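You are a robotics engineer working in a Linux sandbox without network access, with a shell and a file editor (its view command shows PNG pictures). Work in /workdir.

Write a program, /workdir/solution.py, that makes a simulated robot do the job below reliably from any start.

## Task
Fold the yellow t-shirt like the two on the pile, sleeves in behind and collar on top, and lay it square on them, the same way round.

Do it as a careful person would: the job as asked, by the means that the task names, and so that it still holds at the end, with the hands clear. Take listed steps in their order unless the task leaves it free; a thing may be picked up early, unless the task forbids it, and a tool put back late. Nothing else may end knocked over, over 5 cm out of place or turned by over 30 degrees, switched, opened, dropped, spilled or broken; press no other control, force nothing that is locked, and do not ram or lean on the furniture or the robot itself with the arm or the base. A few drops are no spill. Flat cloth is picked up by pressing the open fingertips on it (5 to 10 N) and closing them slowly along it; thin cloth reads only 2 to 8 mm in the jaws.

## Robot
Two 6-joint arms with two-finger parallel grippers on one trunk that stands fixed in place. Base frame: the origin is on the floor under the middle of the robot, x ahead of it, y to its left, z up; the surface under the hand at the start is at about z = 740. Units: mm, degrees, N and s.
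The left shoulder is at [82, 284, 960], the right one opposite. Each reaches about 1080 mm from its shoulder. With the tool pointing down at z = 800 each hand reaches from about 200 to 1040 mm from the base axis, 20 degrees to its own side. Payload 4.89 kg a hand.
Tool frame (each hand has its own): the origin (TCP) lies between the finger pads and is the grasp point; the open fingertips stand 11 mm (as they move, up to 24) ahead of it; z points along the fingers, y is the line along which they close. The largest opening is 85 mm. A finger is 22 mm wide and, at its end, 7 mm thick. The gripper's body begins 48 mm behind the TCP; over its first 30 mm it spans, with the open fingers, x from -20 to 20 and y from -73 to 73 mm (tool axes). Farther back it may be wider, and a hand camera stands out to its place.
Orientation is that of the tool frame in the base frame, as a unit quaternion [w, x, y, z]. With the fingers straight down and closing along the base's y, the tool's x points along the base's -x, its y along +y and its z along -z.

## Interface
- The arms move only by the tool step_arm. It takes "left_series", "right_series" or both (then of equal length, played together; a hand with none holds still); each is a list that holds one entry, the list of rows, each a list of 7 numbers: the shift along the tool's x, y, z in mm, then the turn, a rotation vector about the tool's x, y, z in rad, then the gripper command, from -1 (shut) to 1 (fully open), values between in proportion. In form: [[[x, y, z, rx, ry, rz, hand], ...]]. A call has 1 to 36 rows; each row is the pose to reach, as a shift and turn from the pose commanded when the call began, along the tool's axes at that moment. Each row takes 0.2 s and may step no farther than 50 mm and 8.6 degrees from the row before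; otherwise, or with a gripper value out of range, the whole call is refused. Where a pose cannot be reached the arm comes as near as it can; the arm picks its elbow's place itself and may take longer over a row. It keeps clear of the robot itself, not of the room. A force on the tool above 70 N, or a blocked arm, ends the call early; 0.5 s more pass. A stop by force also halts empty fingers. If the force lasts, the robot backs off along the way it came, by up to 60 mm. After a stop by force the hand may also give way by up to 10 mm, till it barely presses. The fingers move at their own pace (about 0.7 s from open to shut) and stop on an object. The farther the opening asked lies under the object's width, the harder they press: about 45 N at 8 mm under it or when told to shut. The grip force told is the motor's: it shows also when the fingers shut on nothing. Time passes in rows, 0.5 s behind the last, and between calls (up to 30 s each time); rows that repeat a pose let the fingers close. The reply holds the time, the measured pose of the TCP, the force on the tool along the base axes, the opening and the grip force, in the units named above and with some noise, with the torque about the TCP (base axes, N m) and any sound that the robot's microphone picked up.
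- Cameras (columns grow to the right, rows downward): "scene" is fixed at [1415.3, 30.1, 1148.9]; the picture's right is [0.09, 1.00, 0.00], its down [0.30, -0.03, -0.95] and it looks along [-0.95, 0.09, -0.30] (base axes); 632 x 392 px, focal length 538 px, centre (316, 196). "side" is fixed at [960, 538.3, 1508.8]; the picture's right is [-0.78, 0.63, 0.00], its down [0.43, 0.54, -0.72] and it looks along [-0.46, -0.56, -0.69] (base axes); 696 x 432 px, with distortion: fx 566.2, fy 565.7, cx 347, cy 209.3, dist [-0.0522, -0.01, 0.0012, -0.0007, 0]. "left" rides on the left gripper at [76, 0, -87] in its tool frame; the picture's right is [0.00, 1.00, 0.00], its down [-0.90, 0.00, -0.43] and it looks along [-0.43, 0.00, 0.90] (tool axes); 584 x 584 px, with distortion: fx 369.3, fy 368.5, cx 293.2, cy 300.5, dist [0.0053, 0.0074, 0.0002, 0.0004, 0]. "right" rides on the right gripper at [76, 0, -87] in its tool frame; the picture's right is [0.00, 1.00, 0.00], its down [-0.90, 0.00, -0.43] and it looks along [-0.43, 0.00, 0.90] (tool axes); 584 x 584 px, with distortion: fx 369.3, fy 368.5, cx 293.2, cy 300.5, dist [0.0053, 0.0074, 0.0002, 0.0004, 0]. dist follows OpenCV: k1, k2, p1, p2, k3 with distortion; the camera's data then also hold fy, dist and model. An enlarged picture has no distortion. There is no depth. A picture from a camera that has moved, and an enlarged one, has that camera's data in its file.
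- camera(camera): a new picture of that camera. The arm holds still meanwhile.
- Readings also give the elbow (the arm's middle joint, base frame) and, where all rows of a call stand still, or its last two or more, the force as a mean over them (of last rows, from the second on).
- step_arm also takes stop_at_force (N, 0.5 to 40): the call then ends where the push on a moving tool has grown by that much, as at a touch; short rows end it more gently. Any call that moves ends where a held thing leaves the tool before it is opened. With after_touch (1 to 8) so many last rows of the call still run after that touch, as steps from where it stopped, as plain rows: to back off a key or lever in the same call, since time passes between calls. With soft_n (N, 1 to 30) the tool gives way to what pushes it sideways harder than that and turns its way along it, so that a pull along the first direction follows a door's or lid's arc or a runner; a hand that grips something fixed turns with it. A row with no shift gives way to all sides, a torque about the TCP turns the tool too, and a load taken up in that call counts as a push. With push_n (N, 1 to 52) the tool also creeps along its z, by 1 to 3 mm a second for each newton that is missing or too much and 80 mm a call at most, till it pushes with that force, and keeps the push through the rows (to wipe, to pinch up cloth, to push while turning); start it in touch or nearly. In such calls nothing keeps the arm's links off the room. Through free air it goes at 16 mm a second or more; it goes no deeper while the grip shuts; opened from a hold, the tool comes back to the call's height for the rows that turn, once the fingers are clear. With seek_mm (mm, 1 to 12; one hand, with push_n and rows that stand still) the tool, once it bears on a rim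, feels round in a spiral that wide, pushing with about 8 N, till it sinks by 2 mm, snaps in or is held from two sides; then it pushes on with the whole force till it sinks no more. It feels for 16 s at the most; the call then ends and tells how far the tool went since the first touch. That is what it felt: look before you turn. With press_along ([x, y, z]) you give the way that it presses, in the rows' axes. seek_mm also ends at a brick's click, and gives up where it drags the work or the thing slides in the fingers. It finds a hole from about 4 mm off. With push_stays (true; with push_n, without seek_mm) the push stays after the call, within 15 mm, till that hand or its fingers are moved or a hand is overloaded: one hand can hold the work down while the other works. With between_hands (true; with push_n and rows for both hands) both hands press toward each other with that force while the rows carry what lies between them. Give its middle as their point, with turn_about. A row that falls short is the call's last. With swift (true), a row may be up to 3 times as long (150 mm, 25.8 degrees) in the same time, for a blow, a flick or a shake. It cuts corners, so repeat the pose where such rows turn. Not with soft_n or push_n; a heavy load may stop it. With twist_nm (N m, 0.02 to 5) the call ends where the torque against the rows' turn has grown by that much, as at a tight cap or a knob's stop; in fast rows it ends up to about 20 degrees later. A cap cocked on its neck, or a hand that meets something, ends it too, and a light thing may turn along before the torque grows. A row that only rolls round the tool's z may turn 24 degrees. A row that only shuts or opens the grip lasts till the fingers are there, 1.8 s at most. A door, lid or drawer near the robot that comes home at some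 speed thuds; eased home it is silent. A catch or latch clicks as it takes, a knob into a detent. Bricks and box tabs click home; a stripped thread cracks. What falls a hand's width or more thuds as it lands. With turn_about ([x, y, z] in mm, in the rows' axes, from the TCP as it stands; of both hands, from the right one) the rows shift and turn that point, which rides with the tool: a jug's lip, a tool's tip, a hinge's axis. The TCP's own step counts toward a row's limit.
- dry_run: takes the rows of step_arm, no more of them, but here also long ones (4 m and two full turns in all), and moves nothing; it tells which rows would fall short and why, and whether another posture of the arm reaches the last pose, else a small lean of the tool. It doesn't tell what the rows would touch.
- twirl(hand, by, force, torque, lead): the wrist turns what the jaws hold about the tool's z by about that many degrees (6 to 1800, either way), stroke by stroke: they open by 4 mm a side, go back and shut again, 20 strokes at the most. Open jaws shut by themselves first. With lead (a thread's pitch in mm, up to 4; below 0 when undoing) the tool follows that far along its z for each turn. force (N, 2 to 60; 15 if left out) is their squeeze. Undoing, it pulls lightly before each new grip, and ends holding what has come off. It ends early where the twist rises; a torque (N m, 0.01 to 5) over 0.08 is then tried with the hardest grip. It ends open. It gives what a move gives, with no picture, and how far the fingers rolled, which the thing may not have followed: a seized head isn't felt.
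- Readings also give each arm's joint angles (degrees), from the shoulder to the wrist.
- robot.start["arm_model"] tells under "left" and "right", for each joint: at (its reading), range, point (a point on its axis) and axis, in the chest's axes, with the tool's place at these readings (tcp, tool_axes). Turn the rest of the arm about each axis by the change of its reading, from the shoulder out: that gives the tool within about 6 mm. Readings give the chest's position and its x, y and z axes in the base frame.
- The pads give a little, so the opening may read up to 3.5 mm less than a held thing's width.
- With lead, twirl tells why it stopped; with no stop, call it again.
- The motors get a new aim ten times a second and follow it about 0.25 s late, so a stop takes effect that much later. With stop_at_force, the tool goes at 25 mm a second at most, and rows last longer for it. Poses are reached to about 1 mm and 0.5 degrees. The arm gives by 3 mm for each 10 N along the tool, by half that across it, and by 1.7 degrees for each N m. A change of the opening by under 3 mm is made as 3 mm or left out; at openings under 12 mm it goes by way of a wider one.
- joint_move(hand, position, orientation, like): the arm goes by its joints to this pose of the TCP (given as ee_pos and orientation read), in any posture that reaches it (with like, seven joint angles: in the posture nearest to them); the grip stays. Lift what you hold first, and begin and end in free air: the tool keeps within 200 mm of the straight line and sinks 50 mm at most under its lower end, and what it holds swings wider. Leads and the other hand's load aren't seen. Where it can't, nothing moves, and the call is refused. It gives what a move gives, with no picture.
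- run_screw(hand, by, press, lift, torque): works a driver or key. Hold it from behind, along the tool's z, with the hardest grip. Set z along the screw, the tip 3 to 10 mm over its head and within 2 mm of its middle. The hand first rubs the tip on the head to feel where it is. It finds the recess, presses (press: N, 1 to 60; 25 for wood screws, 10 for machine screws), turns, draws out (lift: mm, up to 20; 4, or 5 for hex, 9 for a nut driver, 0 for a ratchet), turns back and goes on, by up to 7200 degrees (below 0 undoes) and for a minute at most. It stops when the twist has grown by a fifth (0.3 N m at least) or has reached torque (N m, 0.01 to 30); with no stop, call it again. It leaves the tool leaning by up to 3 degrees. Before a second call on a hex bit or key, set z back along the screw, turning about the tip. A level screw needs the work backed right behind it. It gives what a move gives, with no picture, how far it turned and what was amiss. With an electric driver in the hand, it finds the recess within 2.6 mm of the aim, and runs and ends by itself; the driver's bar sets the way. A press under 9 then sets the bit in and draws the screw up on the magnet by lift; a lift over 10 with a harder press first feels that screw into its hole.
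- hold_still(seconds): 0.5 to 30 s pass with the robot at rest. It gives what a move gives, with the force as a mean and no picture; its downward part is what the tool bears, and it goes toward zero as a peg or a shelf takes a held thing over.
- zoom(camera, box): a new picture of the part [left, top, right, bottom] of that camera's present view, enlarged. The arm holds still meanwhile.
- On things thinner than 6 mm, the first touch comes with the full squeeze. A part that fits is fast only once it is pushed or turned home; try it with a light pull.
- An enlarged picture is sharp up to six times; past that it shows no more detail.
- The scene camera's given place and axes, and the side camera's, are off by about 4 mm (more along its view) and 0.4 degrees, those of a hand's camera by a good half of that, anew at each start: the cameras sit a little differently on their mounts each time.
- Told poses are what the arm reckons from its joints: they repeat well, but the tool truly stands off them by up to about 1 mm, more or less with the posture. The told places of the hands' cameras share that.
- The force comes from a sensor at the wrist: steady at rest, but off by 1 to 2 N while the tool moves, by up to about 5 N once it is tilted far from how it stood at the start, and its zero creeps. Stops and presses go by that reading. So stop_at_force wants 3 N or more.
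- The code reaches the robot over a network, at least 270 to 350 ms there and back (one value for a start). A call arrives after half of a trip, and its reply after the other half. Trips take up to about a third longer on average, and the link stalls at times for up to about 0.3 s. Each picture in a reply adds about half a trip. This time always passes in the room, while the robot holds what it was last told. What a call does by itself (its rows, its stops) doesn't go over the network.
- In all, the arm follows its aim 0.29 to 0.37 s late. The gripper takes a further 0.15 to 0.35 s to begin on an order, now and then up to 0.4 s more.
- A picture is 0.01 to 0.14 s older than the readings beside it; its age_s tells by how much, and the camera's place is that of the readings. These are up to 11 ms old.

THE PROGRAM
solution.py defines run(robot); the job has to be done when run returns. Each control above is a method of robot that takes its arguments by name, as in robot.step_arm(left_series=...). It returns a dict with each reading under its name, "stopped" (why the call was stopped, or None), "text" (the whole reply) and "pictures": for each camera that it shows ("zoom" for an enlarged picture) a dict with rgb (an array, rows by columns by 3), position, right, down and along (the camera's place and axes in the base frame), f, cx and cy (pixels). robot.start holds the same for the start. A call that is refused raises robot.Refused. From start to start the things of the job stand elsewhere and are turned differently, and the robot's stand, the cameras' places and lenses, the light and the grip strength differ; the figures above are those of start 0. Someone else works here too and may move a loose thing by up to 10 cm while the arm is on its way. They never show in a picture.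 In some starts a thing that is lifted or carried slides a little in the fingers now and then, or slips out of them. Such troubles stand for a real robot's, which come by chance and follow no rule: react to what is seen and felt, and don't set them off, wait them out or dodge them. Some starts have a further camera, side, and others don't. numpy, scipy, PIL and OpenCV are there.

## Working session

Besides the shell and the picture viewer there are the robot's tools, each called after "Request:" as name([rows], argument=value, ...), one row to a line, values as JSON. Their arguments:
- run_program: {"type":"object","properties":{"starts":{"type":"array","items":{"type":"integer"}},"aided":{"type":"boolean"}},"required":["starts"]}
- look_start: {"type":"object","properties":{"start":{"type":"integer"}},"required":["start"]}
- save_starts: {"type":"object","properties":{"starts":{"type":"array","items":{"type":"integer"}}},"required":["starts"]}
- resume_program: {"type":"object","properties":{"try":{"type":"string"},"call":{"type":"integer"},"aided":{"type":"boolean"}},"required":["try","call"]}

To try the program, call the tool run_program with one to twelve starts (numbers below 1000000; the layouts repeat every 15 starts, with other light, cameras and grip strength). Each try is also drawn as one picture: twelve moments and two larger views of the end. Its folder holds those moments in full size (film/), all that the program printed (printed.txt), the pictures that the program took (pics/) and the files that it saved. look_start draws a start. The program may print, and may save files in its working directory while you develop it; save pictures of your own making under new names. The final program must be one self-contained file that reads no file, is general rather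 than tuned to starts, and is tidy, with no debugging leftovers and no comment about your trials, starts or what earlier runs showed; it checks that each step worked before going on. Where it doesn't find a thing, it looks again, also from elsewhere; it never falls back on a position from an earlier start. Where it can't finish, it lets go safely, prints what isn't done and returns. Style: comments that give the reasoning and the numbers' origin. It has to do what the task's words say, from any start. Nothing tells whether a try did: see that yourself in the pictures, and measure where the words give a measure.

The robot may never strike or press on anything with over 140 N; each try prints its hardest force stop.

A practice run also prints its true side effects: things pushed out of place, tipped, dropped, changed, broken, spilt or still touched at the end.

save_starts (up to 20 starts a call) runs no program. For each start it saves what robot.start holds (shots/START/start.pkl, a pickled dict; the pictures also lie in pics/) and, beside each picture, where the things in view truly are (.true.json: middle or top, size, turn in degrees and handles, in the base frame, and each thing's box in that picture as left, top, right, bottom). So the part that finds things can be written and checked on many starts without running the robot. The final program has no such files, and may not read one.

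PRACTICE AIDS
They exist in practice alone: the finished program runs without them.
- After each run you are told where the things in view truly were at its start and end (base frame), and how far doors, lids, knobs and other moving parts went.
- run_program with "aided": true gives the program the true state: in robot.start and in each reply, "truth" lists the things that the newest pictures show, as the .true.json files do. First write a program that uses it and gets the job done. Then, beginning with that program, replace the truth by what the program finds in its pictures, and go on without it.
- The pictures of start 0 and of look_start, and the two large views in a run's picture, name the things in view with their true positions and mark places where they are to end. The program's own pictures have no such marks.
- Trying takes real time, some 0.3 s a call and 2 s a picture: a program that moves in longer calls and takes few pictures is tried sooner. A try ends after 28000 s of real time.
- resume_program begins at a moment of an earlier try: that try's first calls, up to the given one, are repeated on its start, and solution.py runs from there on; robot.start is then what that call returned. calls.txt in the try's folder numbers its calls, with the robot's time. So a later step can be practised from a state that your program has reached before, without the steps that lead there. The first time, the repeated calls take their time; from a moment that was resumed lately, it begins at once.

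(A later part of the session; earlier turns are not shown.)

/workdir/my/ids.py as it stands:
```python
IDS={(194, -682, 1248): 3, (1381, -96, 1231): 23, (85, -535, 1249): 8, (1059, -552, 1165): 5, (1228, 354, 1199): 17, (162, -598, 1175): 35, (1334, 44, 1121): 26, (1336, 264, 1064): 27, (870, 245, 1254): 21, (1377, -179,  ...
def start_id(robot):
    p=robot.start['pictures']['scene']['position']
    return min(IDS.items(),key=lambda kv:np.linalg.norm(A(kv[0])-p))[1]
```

View /workdir/my/v.png

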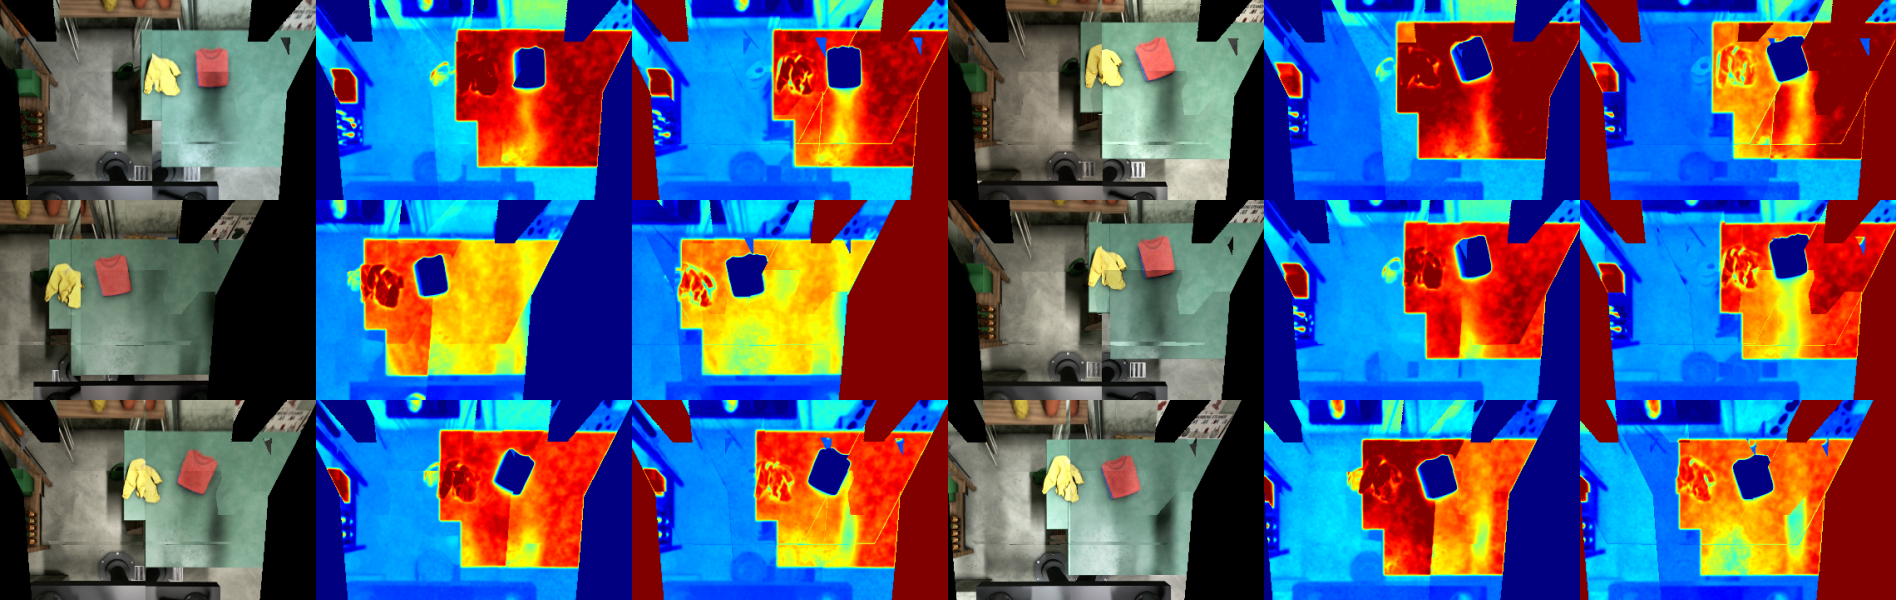

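```bash
cd /workdir; ls; wc -l src/* my/*.py; cat my/mk.sh; cat src/a_geom.py src/b_see.py
```

```text
my
pics
runs
shots
solution.py
src
start0
  150 src/a_geom.py
  279 src/b_see.py
  251 src/c_move.py
  292 src/d_job.py
   95 my/core1.py
   36 my/dev.py
   19 my/e1.py
   32 my/e2.py
   76 my/e3.py
   26 my/e4.py
  110 my/e7.py
   61 my/fake.py
   51 my/fitkin.py
   26 my/fitkin2.py
    4 my/ids.py
   37 my/kin.py
   11 my/lg.py
   55 my/lib0.py
   16 my/montage.py
   22 my/off.py
   34 my/ortho0.py
   23 my/osheet.py
   16 my/sheet.py
   11 my/t1.py
    6 my/t2.py
   11 my/t3.py
   11 my/t4.py
   14 my/t5.py
 1775 total
#!/bin/bash
cd /workdir; cat src/[a-z]_*.py > solution.py
if [ -n "$1" ]; then cat my/dev.py >> solution.py; sed 's/A(kv\[0\])/np.array(kv[0])/' my/ids.py >> solution.py; cat my/$1.py >> solution.py; fi
import itertools

import cv2
import numpy as np
from scipy import ndimage
from scipy.spatial.transform import Rotation

HANDS = ("left", "right")
UP = np.array([0.0, 0.0, 1.0])
TOOL_DOWN = np.diag([-1.0, 1.0, -1.0])       # fingers down, closing along the base's y
CAMERA = np.array([76.0, 0.0, -87.0])        # a hand's camera, in its tool frame
CAMERA_LEAN = 25.6                           # degrees from the tool's z to that camera's axis
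WIDE = 85.0                                  # the largest opening
TABLE = 740.0                                # the table top, as the task gives it; it is felt later


class Mishap(Exception):
    """A step went wrong, but the job can go on from a new look."""


class GiveUp(Exception):
    """The job can't go on; the text says why."""


# ---------------------------------------------------------------- geometry

def vec(*values):
    return np.array(values, float)


def norm(v):
    return np.linalg.norm(v, axis=-1)


def unit(v):
    return v / (norm(v) + 1e-9)


def dot(a, b):
    return (a * b).sum(-1)


def lift(xy, z):
    return vec(xy[0], xy[1], z)


def way(degrees):
    return vec(np.cos(np.radians(degrees)), np.sin(np.radians(degrees)))


def bearing(v):
    return np.degrees(np.arctan2(v[1], v[0]))


def left_of(v):
    return vec(-v[1], v[0])


def wrap(degrees):
    return (degrees + 180) % 360 - 180


def turn(axis, degrees):
    """Rotation matrix about an axis; a stack of them for an array of angles."""
    return Rotation.from_rotvec(np.multiply.outer(np.radians(degrees), axis)).as_matrix()


def tip_ahead(opening):
    """How far the fingertips stand ahead of the TCP. They swing on 57 mm links, from 11 mm
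    when open to 24 mm when shut."""
    return np.sqrt(57.0 ** 2 - (opening / 2 - 6) ** 2) - 32.8


def gap(a0, a1, b0, b1):
    """Distance between the segments a0-a1 and b0-b1 (also for arrays of segments)."""
    da, db, off = a1 - a0, b1 - b0, a0 - b0
    aa, bb, ab = dot(da, da) + 1e-9, dot(db, db) + 1e-9, dot(da, db)
    ao, bo = dot(da, off), dot(db, off)
    s = np.clip((ab * bo - ao * bb) / (aa * bb - ab * ab + 1e-9), 0, 1)
    t = np.clip((ab * s + bo) / bb, 0, 1)
    s = np.clip((ab * t - ao) / aa, 0, 1)
    return norm(off + da * s[..., None] - db * t[..., None])


class Arm:
    """One arm's kinematics in closed form, elbow up, with the lengths of robot.start's model."""

    def __init__(self, model, chest):
        points, axes = np.array(model["point"]), np.array(model["axis"])
        normal = axes[1]
        upper, fore = points[3] - points[1], points[4] - points[3]
        self.base = chest + points[0]
        self.upper = norm(upper - normal * (upper @ normal))
        self.fore = norm(fore - normal * (fore @ normal))
        step = (points[6] - points[5]) @ axes[5]
        wrist = points[5] + axes[5] * step
        self.wrist_link = abs(step)
        self.hand_link = norm(np.array(model["tcp"]) - wrist)
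        self.offset = (wrist - points[0]) @ normal

    def solve(self, pos, rot):
        """The links as (end, end, radius), and the mm to spare before a joint's limit."""
        wrist = pos - self.hand_link * rot[..., 2]
        out = wrist - self.base
        radius = norm(out[..., :2])
        head = np.arctan2(out[..., 1], out[..., 0]) - np.arcsin(np.clip(self.offset / radius, -1, 1))
        ahead = np.stack([np.cos(head), np.sin(head), 0 * head], -1)
        aside = np.cross(UP, ahead)
        link = np.cross(rot[..., 2], aside)
        link /= norm(link)[..., None] + 1e-9
        bend = wrist - self.wrist_link * link
        fore_end = bend - self.offset * aside
        level, up = dot(fore_end - self.base, ahead), (fore_end - self.base)[..., 2]
        span = np.hypot(level, up)
        rise = np.arctan2(up, level) + np.arccos(np.clip(
            (self.upper ** 2 + span ** 2 - self.fore ** 2) / (2 * self.upper * span), -1, 1))
        elbow = self.base + self.upper * (ahead * np.cos(rise)[..., None] + UP * np.sin(rise)[..., None])
        roll = np.degrees(np.arctan2(dot(rot[..., 1], link), -dot(rot[..., 0], link)))
        base, shoulder = self.base + 0 * wrist, self.base + self.offset * aside
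        flange, camera = pos - 130 * rot[..., 2], pos + rot @ CAMERA
        links = {"foot": (base - 162 * UP, base, 65), "shoulder": (base, shoulder, 65),
                 "upper": (shoulder, elbow + self.offset * aside, 65), "fore": (elbow, fore_end, 55),
                 "bend": (fore_end, bend, 55), "wrist": (bend, wrist, 58), "flange": (wrist, flange, 60),
                 "gripper": (flange, pos - 25 * rot[..., 2], 48), "camera": (camera, camera, 30)}
        # Short of a straight elbow, of a wrist over the first axis, of an upper arm leant far
        # back and of the last joint's 175 degrees; a degree counts as 3 mm.
        spare = np.min([self.upper + self.fore - 10 - span, span - 160, radius - 150,
                        3 * (138 - np.degrees(rise)), 3 * (168 - abs(roll))], 0)
        return links, spare

    def spare(self, pos, rot):
        """Mm to spare at this pose; below 0 the arm would stop short of it."""
        links, spare = self.solve(pos, rot)
        # The front edge of the beam that carries both arms.
        beam = [vec(self.base[0] + 60, y, self.base[2] - 192) + 0 * pos for y in (-600, 600)]
        # The distances at which the robot stops these parts short of its own arm and of the beam.
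        for part, own, front in (("gripper", 132, 105), ("camera", 115, 85),
                                 ("flange", 168, 110), ("wrist", 152, 110)):
            ends = links[part][:2]
            spare = np.minimum(spare, gap(*ends, *beam) - front)
            for other in ("foot", "shoulder", "upper"):
                spare = np.minimum(spare, gap(*ends, *links[other][:2]) - own)
        return spare


def between_arms(first, second):
    """The least distance between two arms' links."""
    return np.min([gap(a0, a1, b0, b1) - ra - rb
                   for a0, a1, ra in first.values() for b0, b1, rb in second.values()], 0)


# ---------------------------------------------------------------- pictures

def project(picture, points):
    """Pixel column and row of points in the base frame; far off the picture if out of view."""
    ray = points - picture["position"]
    depth = ray @ picture["along"]
    x, y = ray @ picture["right"] / np.maximum(depth, 1), ray @ picture["down"] / np.maximum(depth, 1)
    r2 = x * x + y * y
    if picture.get("dist") is not None:
        k1, k2, p1, p2, k3 = picture["dist"]
        gain = 1 + r2 * (k1 + r2 * (k2 + r2 * k3))
        x, y = (x * gain + 2 * p1 * x * y + p2 * (r2 + 2 * x * x),
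                y * gain + p1 * (r2 + 2 * y * y) + 2 * p2 * x * y)
    column = np.where((depth < 1) | (r2 > 1.6), -1e4, picture["cx"] + picture["f"] * x)
    return column, picture["cy"] + picture.get("fy", picture["f"]) * y


def disc(radius):
    size = 2 * int(round(radius)) + 1
    return cv2.getStructuringElement(cv2.MORPH_ELLIPSE, (size, size))


def morph(mask, operation, radius):
    return cv2.morphologyEx(mask.astype(np.uint8), operation, disc(radius)) > 0


def largest(mask):
    labels, count = ndimage.label(mask)
    return labels == 1 + np.argmax(np.bincount(labels.ravel())[1:]) if count else mask


def is_yellow(rgb):
    """Yellow has much more of both red and green than of blue. Grey things in warm light come up
    to 25 levels; glare leaves the shirt only 45, but is brighter than they are."""
    warm = np.minimum(rgb[..., 0], rgb[..., 1])
    least = np.interp(warm, (0, 120, 215, 245), (5, 36, 40, 28))
    return (warm - rgb[..., 2] > least) & (rgb[..., 0] > 0.93 * rgb[..., 1])


def is_red(rgb):
    """Red, with green and blue about level: that leaves out wood and the shirt's orange print."""
    red, green, blue = np.moveaxis(rgb, -1, 0)
    return (red > 1.3 * np.maximum(green, blue) + 10) & (green - blue < 0.17 * red)


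def is_green(rgb):
    """Glare adds to all colours alike, so the table keeps its 15 to 40 levels of green over red."""
    return (rgb[..., 1] - rgb[..., 0] > 8) & (rgb[..., 1] > rgb[..., 2]) & (rgb[..., 1] > 75)


class Grid:
    """A level raster, seen from above with the base's x up and its y to the left."""

    def __init__(self, centre, half, cell):
        self.cell = cell
        self.corner = np.asarray(centre[:2]) + half
        self.shape = tuple(np.ceil(2 * (half + np.zeros(2)) / cell).astype(int))
        self.xy = self.place(np.stack(np.indices(self.shape), -1))

    def place(self, cells):
        return self.corner - np.asarray(cells) * self.cell

    def read(self, raster, xy, outside=0.0):
        cells = (self.corner - np.asarray(xy)) / self.cell
        values = ndimage.map_coordinates(raster, cells.reshape(-1, 2).T, output=float, order=1, cval=outside)
        return values.reshape(cells.shape[:-1])

    def view(self, picture, z):
        """The picture thrown on this raster at height z, and where it shows that level."""
        column, row = project(picture, np.dstack([self.xy, np.full(self.shape, z)]))
        maps = column.astype(np.float32), row.astype(np.float32)
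        rgb = cv2.remap(picture["rgb"].astype(np.float32), *maps, cv2.INTER_LINEAR)
        return rgb, cv2.remap(picture["clear"], *maps, cv2.INTER_NEAREST) > 0

    def depth(self, mask):
        """Signed distance to the mask's edge in mm, above 0 inside."""
        inside = cv2.distanceTransform(np.pad(mask, 1).astype(np.uint8), cv2.DIST_L2, 5)[1:-1, 1:-1]
        outside = cv2.distanceTransform((~mask).astype(np.uint8), cv2.DIST_L2, 5)
        return self.cell * np.where(mask, inside - 0.5, 0.5 - outside)

    def outline(self, mask, step=2.0):
        """The mask's outer edge, anticlockwise from above, as points `step` mm apart."""
        found = cv2.findContours(mask.astype(np.uint8), cv2.RETR_EXTERNAL, cv2.CHAIN_APPROX_NONE)[0]
        line = self.place(max(found, key=len)[:, 0, ::-1])
        line = ndimage.gaussian_filter1d(line, 1.2, axis=0, mode="wrap")
        if np.sum(line[:, 0] * np.roll(line[:, 1], -1) - line[:, 1] * np.roll(line[:, 0], -1)) < 0:
            line = line[::-1]
        line = np.vstack([line, line[:1]])
        run = np.r_[0, np.cumsum(norm(np.diff(line, axis=0)))]
        return np.stack([np.interp(np.arange(0, run[-1], step), run, line[:, k]) for k in (0, 1)], 1)


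def clear_of_robot(picture, pos, rot, opening, other_links):
    """The pixels of a hand's picture that neither its own fingers nor the other arm cover."""
    clear = np.ones(picture["rgb"].shape[:2], np.uint8)
    half = opening / 2

    def blank(points):
        column, row = project({**picture, "dist": None}, points)
        pixels = np.stack([column, row], 1)[column > -9e3]
        if len(pixels) > 2:
            cv2.fillConvexPoly(clear, cv2.convexHull(pixels.astype(np.int32)), 0)

    # Each finger's pad and its links, and the palm, as boxes in the tool frame with 3 mm to spare.
    boxes = [((-22, 22), (-40, 40), (-75, -44))]
    for side in (-1, 1):
        boxes.append(((-14, 14), (side * (half - 3), side * (half + 13)), (-30, tip_ahead(opening) + 3)))
        boxes.append(((-17, 19), (side * (half - 12), side * (half + 34)), (-60, tip_ahead(opening) - 36)))
    for box in boxes:
        blank(pos + np.array(list(itertools.product(*box))) @ rot.T)
    ball = np.array([unit(vec(*v)) for v in itertools.product((-1, 0, 1), repeat=3)])
    for start, end, radius in other_links.values():
        for first, second in itertools.pairwise(np.linspace(start, end, 6)):
            blank(np.vstack([first + ball * (radius + 25), second + ball * (radius + 25)]))
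    return clear


def fit_line(points):
    """A point on the best line, its way (first point to last) and the points' RMS distance."""
    middle = points.mean(0)
    along = np.linalg.svd(points - middle, full_matrices=False)[2][0]
    along = along * np.sign(along @ (points[-1] - points[0]) + 1e-9)
    return middle, along, float(np.std((points - middle) @ left_of(along)))


def crossing(first, second):
    (p, u), (q, v) = first[:2], second[:2]
    return p + u * ((q - p) @ left_of(v)) / (u @ left_of(v))


class Frame:
    """A garment's own axes: u across it to the left, v along it towards the collar."""

    def __init__(self, origin, axis):
        self.origin, self.axis, self.across = np.asarray(origin, float), unit(axis), left_of(unit(axis))

    def at(self, u, v):
        return self.origin + np.multiply.outer(u, self.across) + np.multiply.outer(v, self.axis)

    def own(self, xy):
        return (xy - self.origin) @ self.across, (xy - self.origin) @ self.axis


class Grip:
    """A place to pinch. The fingers close across `inward`, the way from there into the cloth."""

    def __init__(self, xy, inward, opening, merit=0.0):
        self.xy, self.inward, self.opening, self.merit = xy, unit(inward), opening, merit


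class Cloth:
    """The yellow shirt's outline at height z: what no picture shows to be anything else."""

    def __init__(self, grid, pictures, z):
        views = [grid.view(picture, z) for picture in pictures]
        self.grid, (self.rgb, seen) = grid, views[0]
        yellow = np.all([is_yellow(rgb) | ~shown for rgb, shown in views[1:]], 0)
        self.yellow = largest(morph(yellow & is_yellow(self.rgb) & seen, cv2.MORPH_OPEN, 1))
        self.mask = ndimage.binary_fill_holes(self.yellow)
        self.area = self.mask.sum() * grid.cell ** 2
        # Even a tight heap covers a hand's breadth squared.
        self.found = self.area > 100 ** 2
        if self.found:
            self.centre = grid.xy[self.mask].mean(0)
            self.edge = grid.outline(self.mask)
            self.depth = grid.depth(self.mask)
            rim = morph(self.mask, cv2.MORPH_DILATE, 2) & ~self.mask
            self.whole = (rim & ~seen).sum() < 10 and not (self.mask[[0, -1]].any() or self.mask[:, [0, -1]].any())

    def inside(self, xy):
        return self.grid.read(self.depth, xy, -99.0)

    def stretch(self, start, end):
        """The outline between two of its point numbers, going anticlockwise."""
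        return self.edge[np.arange(start, start + (end - start) % len(self.edge) + 1) % len(self.edge)]

    def corners(self, arm=36.0, sharper=128.0):
        """Point numbers of the outline's outward corners, as measured over `arm` mm to each side."""
        steps = int(arm / 2)
        before, after = self.edge - np.roll(self.edge, steps, 0), np.roll(self.edge, -steps, 0) - self.edge
        bend = np.degrees(np.arctan2(before[:, 0] * after[:, 1] - before[:, 1] * after[:, 0], dot(before, after)))
        peak = bend == ndimage.maximum_filter1d(bend, 2 * steps + 1, mode="wrap")
        return np.flatnonzero(peak & (bend > 180 - sharper))

    def ends(self):
        """Grips on the parts that stick out, with more merit the narrower they are."""
        before, after = np.roll(self.edge, 33, 0), np.roll(self.edge, -33, 0)
        out = self.edge - (before + after) / 2
        convex = out[:, 0] * (after - before)[:, 1] > out[:, 1] * (after - before)[:, 0]
        # 66 mm along the outline to each side: 0 on a straight edge, 0.3 at a square corner and
        # 0.6 at the end of a sleeve.
        narrow = ndimage.gaussian_filter1d(np.where(convex, 1 - norm(after - before) / 132, 0), 2, mode="wrap")
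        grips = []
        for k in np.flatnonzero((narrow == ndimage.maximum_filter1d(narrow, 41, mode="wrap")) & (narrow > 0.08)):
            inward = -unit(out[k])
            xy, across = self.edge[k] + 22 * inward, left_of(inward)
            to_left, to_right = (min(self.run(xy, side * across), 32) for side in (1, -1))
            grips.append(Grip(xy + across * (to_left - to_right) / 2, inward,
                              np.clip(to_left + to_right + 16, 48, 66), narrow[k]))
        return grips

    def run(self, start, direction):
        """How far the cloth goes on unbroken from a point along a direction."""
        return float(np.argmin(self.inside(start + np.outer(np.arange(600.0), direction)) > 0))

    def reach(self, start, direction):
        """How far the cloth goes from a point along a direction; 0 if there is none that way."""
        run = np.arange(0, 600.0)
        on = np.flatnonzero(self.inside(start + np.outer(run, direction)) > 0)
        return float(run[on[-1]]) if len(on) else 0.0

    def print_area(self):
        """Square mm of print that show: the front has one, redder than the cloth but as bright."""
        red, green = (cv2.GaussianBlur(self.rgb[..., k], (0, 0), 1.5) for k in (0, 1))
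        core = self.depth > 4
        share = green / (red + 1)
        spot = core & (share < np.median(share[core]) - 0.11) & (red > 0.88 * np.median(red[core]))
        return largest(morph(spot, cv2.MORPH_OPEN, 2)).sum() * self.grid.cell ** 2


class Hem:
    """A straight edge between two square corners, with the side seams that run up from them."""

    def __init__(self, cloth, start, end):
        edge = cloth.stretch(start, end)
        self.line = fit_line(edge[8:-8])
        # The outline runs anticlockwise: down the left seam, along the hem and up the right seam.
        self.seams = {1: fit_line(cloth.stretch(start - 75, start - 10)[::-1]),
                      -1: fit_line(cloth.stretch(end + 10, end + 75))}
        self.corner = {1: edge[0], -1: edge[-1]}
        axis = unit(self.seams[1][1] + self.seams[-1][1])
        self.frame = Frame((edge[0] + edge[-1]) / 2, axis)
        self.width = (self.seams[1][0] - self.seams[-1][0]) @ self.frame.across
        splay = abs(wrap(bearing(self.seams[1][1]) - bearing(self.seams[-1][1])))
        skew = abs(wrap(bearing(axis) - bearing(left_of(self.line[1]))))
        crooked = self.line[2] + self.seams[1][2] + self.seams[-1][2]
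        # About 1 for a shirt that lies open, and over 3 for the chance edges of a heap.
        self.fault = splay / 15 + skew / 15 + crooked / 7


def find_hem(cloth, least, most):
    """The best pair of corners between `least` and `most` mm apart that looks like a hem."""
    hems = []
    for start, end in itertools.permutations(cloth.corners(), 2):
        chord = norm(cloth.edge[start] - cloth.edge[end])
        if least < chord < most and 2 * len(cloth.stretch(start, end)) < 1.25 * chord:
            hems.append(Hem(cloth, start, end))
    return sorted(hems, key=lambda hem: hem.fault)



class Pile:
    """The top shirt of the pile: its middle, its size and the way to its collar."""

    def __init__(self, grid, picture, top):
        rgb, seen = grid.view(picture, top - 6)      # its rounded rim makes the outline
        mask = ndimage.binary_fill_holes(largest(morph(is_red(rgb) & seen, cv2.MORPH_OPEN, 2)))
        self.found = mask.sum() * grid.cell ** 2 > 120 ** 2
        if not self.found:
            return
        self.top = top
        self.whole = not (morph(mask, cv2.MORPH_DILATE, 3) & ~seen).any()
        middle, size, angle = cv2.minAreaRect(grid.outline(mask).astype(np.float32))
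        self.width, self.length = sorted(size)
        frame = Frame(middle, way(angle + (0 if size[0] > size[1] else 90)))
        # The neckband's seams are the only dark lines well inside the outline.
        light = rgb.sum(-1)
        lines = np.clip(cv2.GaussianBlur(light, (0, 0), 8 / grid.cell) - cv2.GaussianBlur(light, (0, 0), 1), 4, None)
        u, v = frame.own(grid.xy)
        band = (grid.depth(mask) > 10) & (abs(u) < self.width / 3) & (abs(v) > self.length / 5)
        self.contrast = lines[band & (v > 0)].mean() / lines[band & (v < 0)].mean()
        self.frame = Frame(middle, frame.axis * (1 if self.contrast > 1 else -1))

    def distance(self, xy):
        """Mm outside the pile; the shirt underneath may stand out by 12."""
        u, v = self.frame.own(xy)
        du, dv = abs(u) - self.width / 2 - 12, abs(v) - self.length / 2 - 12
        return np.hypot(np.maximum(du, 0), np.maximum(dv, 0)) + np.minimum(np.maximum(du, dv), 0)
```

```bash
cd /workdir; cat src/c_move.py
```

```text
# ---------------------------------------------------------------- moving

# A pose is seven numbers: the point of the shut fingertips, the yaw (at 0 the fingers close along
# y and the camera is behind them), the way in which the fingers lean from straight down (x and y,
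# in degrees) and the opening.
XY, TIP, Z, YAW, LEAN, OPENING = slice(0, 2), slice(0, 3), 2, 3, slice(4, 6), 6
SHUT_TIP = tip_ahead(12.0)
STRIDE, SWING = 48.0, 8.2                    # mm and degrees a row, just inside the robot's limits
MARGIN = 6.0                                 # mm kept from every limit: the arm model's own error
EXTRA_LEANS = np.array(sorted(np.arange(-60, 80, 1.5), key=abs))


def pose(xy, z, yaw, opening, lean=(0, 0)):
    return np.r_[xy[:2], z, yaw, lean, opening].astype(float)


def altered(base, xy=None, z=None, yaw=None, lean=None, opening=None):
    new = base.copy()
    for part, value in ((XY, xy), (Z, z), (YAW, yaw), (LEAN, lean), (OPENING, opening)):
        if value is not None:
            new[part] = value
    return new


def tilt(lean):
    return Rotation.from_rotvec(np.radians(lean) @ np.array([[0, -1, 0], [1, 0, 0]])).as_matrix()


def tool(poses):
    """The TCP and the tool's axes for a pose, or for an array of poses."""
    rot = tilt(poses[..., LEAN]) @ turn(UP, poses[..., YAW]) @ TOOL_DOWN
    return poses[..., TIP] - SHUT_TIP * rot[..., 2], rot


def other(hand):
    return HANDS[hand == HANDS[0]]


class Hands:
    """Plans and plays the rows of both arms, and keeps the poses that were last commanded."""

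    def __init__(self, robot):
        self.robot, self.read = robot, robot.start
        chest = np.array(robot.start["chest position"])
        self.arm = {hand: Arm(robot.start["arm_model"][hand], chest) for hand in HANDS}
        self.at = {hand: pose((0, 0), 0, 0, self.width(hand)) for hand in HANDS}
        self.ground = lambda xy: TABLE
        self.adopt(HANDS)

    def width(self, hand):
        return self.read[hand + "_grip_width"]

    def force(self, hand):
        return np.array(self.read[hand + "_contact_force"])

    def holds(self, hand):
        """Shut fingers read 0 when empty, and about 2 mm on the least bit of cloth."""
        return self.at[hand][OPENING] == 0 and self.width(hand) > 1.2

    def measured(self, hand):
        rot = Rotation.from_quat(np.roll(self.read[hand + "_orientation"], -1)).as_matrix()
        lean = unit(rot[:2, 2]) * np.degrees(np.arccos(np.clip(-rot[2, 2], -1, 1)))
        tip = self.read[hand + "_ee_pos"] + SHUT_TIP * rot[:, 2]
        before = self.at[hand]
        yaw = before[YAW] + wrap(bearing(-(tilt(lean).T @ rot)[:, 0]) - before[YAW])
        return pose(tip, tip[2], yaw, before[OPENING], lean)

    def adopt(self, hands):
        for hand in hands:
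            self.at[hand] = self.measured(hand)

    def settle(self):
        """At rest in free air the readings tell the commanded poses exactly."""
        self.read = self.robot.hold_still(seconds=0.5)
        self.adopt(HANDS)

    def links(self, hand, poses):
        return self.arm[hand].solve(*tool(poses))[0]

    def yaw_for(self, hand, xy, yaw):
        """The same yaw, counted from the middle of the wrist's range at that place."""
        middle = bearing(xy - self.arm[hand].base[:2])
        return middle + wrap(yaw - middle)

    def can(self, hand, poses):
        """Whether the arm reaches these poses with the camera, palm and wrist off the ground."""
        pos, rot = tool(poses)
        good = self.arm[hand].spare(pos, rot) > MARGIN
        for point, radius in ((CAMERA, 36), (vec(0, 45, -60), 30), (vec(0, -45, -60), 30), (vec(0, 0, -150), 65)):
            place = pos + rot @ point
            good &= place[..., 2] - radius > self.ground(place[..., :2])
        return good

    def within_reach(self, hand, poses):
        """The poses, leant no more than needed. Pointing the fingers away from the arm's base
        adds up to 150 mm of reach; pointing them at it keeps the wrist off the arm itself."""
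        poses = np.array(poses)
        for k in np.flatnonzero(~self.can(hand, poses)):
            trials = np.tile(poses[k], (len(EXTRA_LEANS), 1))
            trials[:, LEAN] += np.outer(EXTRA_LEANS, unit(poses[k, XY] - self.arm[hand].base[:2]))
            good = self.can(hand, trials) & (norm(trials[:, LEAN]) < 75)
            if not good.any():
                return None
            poses[k] = trials[good.argmax()]
        return poses

    def rows(self, ways, stride=STRIDE, start=None):
        """Rows that take the hands through their waypoints in step, or None if they can't."""
        ways = {hand: self.within_reach(hand, way_) for hand, way_ in ways.items()}
        if any(way_ is None for way_ in ways.values()):
            return None
        rows = {hand: [(start or self.at)[hand]] for hand in ways}
        for goals in zip(*ways.values()):
            count = 1
            while True:
                legs, longest = {}, 0
                for hand, goal in zip(ways, goals):
                    legs[hand] = self.within_reach(hand, np.linspace(rows[hand][-1], goal, count + 1)[1:])
                    if legs[hand] is None or count > 200:
                        return None
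                    legs[hand][:, OPENING] = goal[OPENING]
                    pos, rot = tool(np.vstack([rows[hand][-1], legs[hand]]))
                    swing = Rotation.from_matrix(rot[:-1].transpose(0, 2, 1) @ rot[1:]).magnitude()
                    longest = max(longest, norm(np.diff(pos, axis=0)).max() / stride, np.degrees(swing).max() / SWING)
                if longest <= 1:
                    break
                count = max(count + 1, int(count * min(longest, 3 if count > 1 else 99)))
            for hand in ways:
                rows[hand] += list(legs[hand])
        rows = {hand: np.array(line[1:]) for hand, line in rows.items()}
        if len(rows) == 2 and between_arms(*(self.links(hand, rows[hand]) for hand in rows)).min() < 0:
            return None
        return rows

    def move(self, ways, stride=STRIDE, **options):
        """Play waypoints. True if a stop that the options ask for came; any other is a Mishap."""
        rows = self.rows(ways, stride)
        if rows is None:
            raise Mishap("a pose is out of reach")
        if len(rows) == 1:
            self.make_way(*rows, self.links(*rows, *rows.values()))
        held = [hand for hand in HANDS if self.holds(hand)]
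        for first in range(0, len(next(iter(rows.values()))), 36):
            series = {}
            for hand in rows:
                part = rows[hand][first:first + 36]
                (pos0, rot0), (pos, rot) = tool(self.at[hand]), tool(part)
                series[hand + "_series"] = [np.column_stack([
                    (pos - pos0) @ rot0, Rotation.from_matrix(rot0.T @ rot).as_rotvec(),
                    np.clip(2 * part[:, OPENING] / WIDE - 1, -1, 1)]).tolist()]
                self.at[hand] = part[-1].copy()
            self.read = self.robot.step_arm(**series, **options)
            # The arm is up to 4 mm from its aim as a fast call ends, and gives 0.3 mm a newton.
            short = any(norm(self.measured(hand)[TIP] - self.at[hand][TIP]) > 9 + 0.4 * norm(self.force(hand))
                        for hand in rows)
            if self.read["stopped"] or short:
                self.adopt(rows)
                for hand in rows:
                    self.at[hand][OPENING] = self.width(hand) if self.width(hand) > 25 else 0
                if "stop_at_force" in options and self.read["stopped"] and all(map(self.holds, held)):
                    return True
                raise Mishap(self.read["stopped"] or "an arm fell short")
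        if any(self.at[hand][OPENING] == 0 and not self.holds(hand) for hand in held):
            raise Mishap("the cloth slipped out")
        return False

    def make_way(self, hand, links):
        """Take the other hand outwards, no farther than it must go to be clear of these links."""
        idle = other(hand)
        now, side = self.at[idle], np.sign(self.arm[idle].base[1])
        if between_arms(links, self.links(idle, now)).min() > 30:
            return
        for shift, x in itertools.product(range(0, 1000, 80), (now[0], 400)):
            rest = pose((x, now[1] + side * shift), max(now[Z], TABLE + 380), 0, now[OPENING])
            rows = self.rows({idle: [rest]})
            if rows and between_arms(links, self.links(idle, rows[idle][-1])).min() > 70:
                self.move({idle: [rest], hand: [self.at[hand]]})
                return
        raise Mishap("the arms are in each other's way")

    def picture(self, hand):
        picture = dict(self.robot.camera(camera=hand)["pictures"][hand])
        picture["clear"] = clear_of_robot(picture, *tool(self.at[hand]), self.width(hand),
                                          self.links(other(hand), self.at[other(hand)]))
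        return picture

    def viewpoint(self, hand, target, eye):
        """The pose with the camera at `eye`. The fingers hide one side of its picture, so the
        target goes 11 degrees to the other side, in the middle of what is left."""
        slant = target[:2] - eye[:2]
        lean = unit(slant) * np.degrees(np.arctan2(norm(slant), eye[2] - target[2]))
        poses = np.array([pose((0, 0), 0, yaw, WIDE, lean - (CAMERA_LEAN - 11) * way(yaw))
                          for yaw in (0, bearing(eye[:2] - self.arm[hand].base[:2]))])
        pos, rot = tool(poses)
        poses[:, TIP] = eye - pos - rot @ CAMERA
        return next(iter(poses[self.can(hand, poses)]), None)

    def look(self, target, height, aside=(0, 0), hands=HANDS):
        """A picture of the target from `height` above it, as straight down as an arm can take it."""
        for back, hand in itertools.product((0, 50, -50, 100, -100, 160, 230, 300, 400), hands):
            eye = target + lift(aside + back * unit(self.arm[hand].base[:2] - target[:2]), height)
            goal = self.viewpoint(hand, target, eye)
            if goal is not None and self.rows({hand: [goal]}):
                sight = {"sight": (target, eye - 200 * UP, 0.36 * height)}
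                self.make_way(hand, {**self.links(hand, goal), **sight})
                self.move({hand: [goal]})
                self.settle()
                return self.picture(hand)
        raise Mishap("no arm can look there")

    def feel(self, hand, xy, about):
        """The height of what lies under xy, felt with the open fingers, which give the most."""
        above = about + 30
        start = self.pinch_pose(hand, xy, above, 0, WIDE)
        if start is None:
            return None
        self.move({hand: [altered(start, z=start[Z] + 80), start]})
        touched = self.move({hand: [altered(start, z=start[Z] - 55)]}, stop_at_force=3)
        end = self.at[hand]
        height = above + end[Z] - start[Z] - 0.3 * self.force(hand)[2]
        self.move({hand: [altered(end, z=end[Z] + 120)]})
        return height if touched else None

    def pinch_pose(self, hand, xy, level, yaw, opening, lean=0.0):
        """The pose with both open fingertips on `level`, leant about the line between them by
        `lean`, or by as little more or less as the arm needs."""
        yaw = self.yaw_for(hand, xy, yaw)
        leans = sorted(itertools.product(np.arange(-38, 39, 2), (0, -3, 3, -6, 6)),
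                       key=lambda pair: abs(pair[0] - lean) + 6 * abs(pair[1]))
        poses = np.array([pose(xy, level, yaw, opening, a * way(yaw) + b * way(yaw + 90)) for a, b in leans])
        poses = self.on_tips(poses, opening)
        raised = poses + pose((0, 0), 40, 0, 0)
        return next(iter(poses[self.can(hand, poses) & self.can(hand, raised)]), None)

    @staticmethod
    def on_tips(poses, opening):
        """Shift poses so that it is the lowest corner of the opened fingers that has their height."""
        poses, rot = poses.copy(), tool(poses)[1]
        poses[..., TIP] += (SHUT_TIP - tip_ahead(max(opening, 12))) * rot[..., 2]
        poses[..., Z] += 11 * abs(rot[..., 2, 0]) + opening / 2 * abs(rot[..., 2, 1])
        poses[..., OPENING] = opening
        return poses

    def pinch_way(self, down, xy, level):
        """Come down open and close along the ground in six rows, following the fingertips' arc."""
        flat = altered(down, xy=xy, z=level)
        return ([altered(down, z=down[Z] + rise) for rise in (110, 40, 14, 0, -0.1)]
                + [self.on_tips(flat, opening) for opening in np.linspace(down[OPENING], 0, 7)[1:]]
                + [self.on_tips(flat, 0)])
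```

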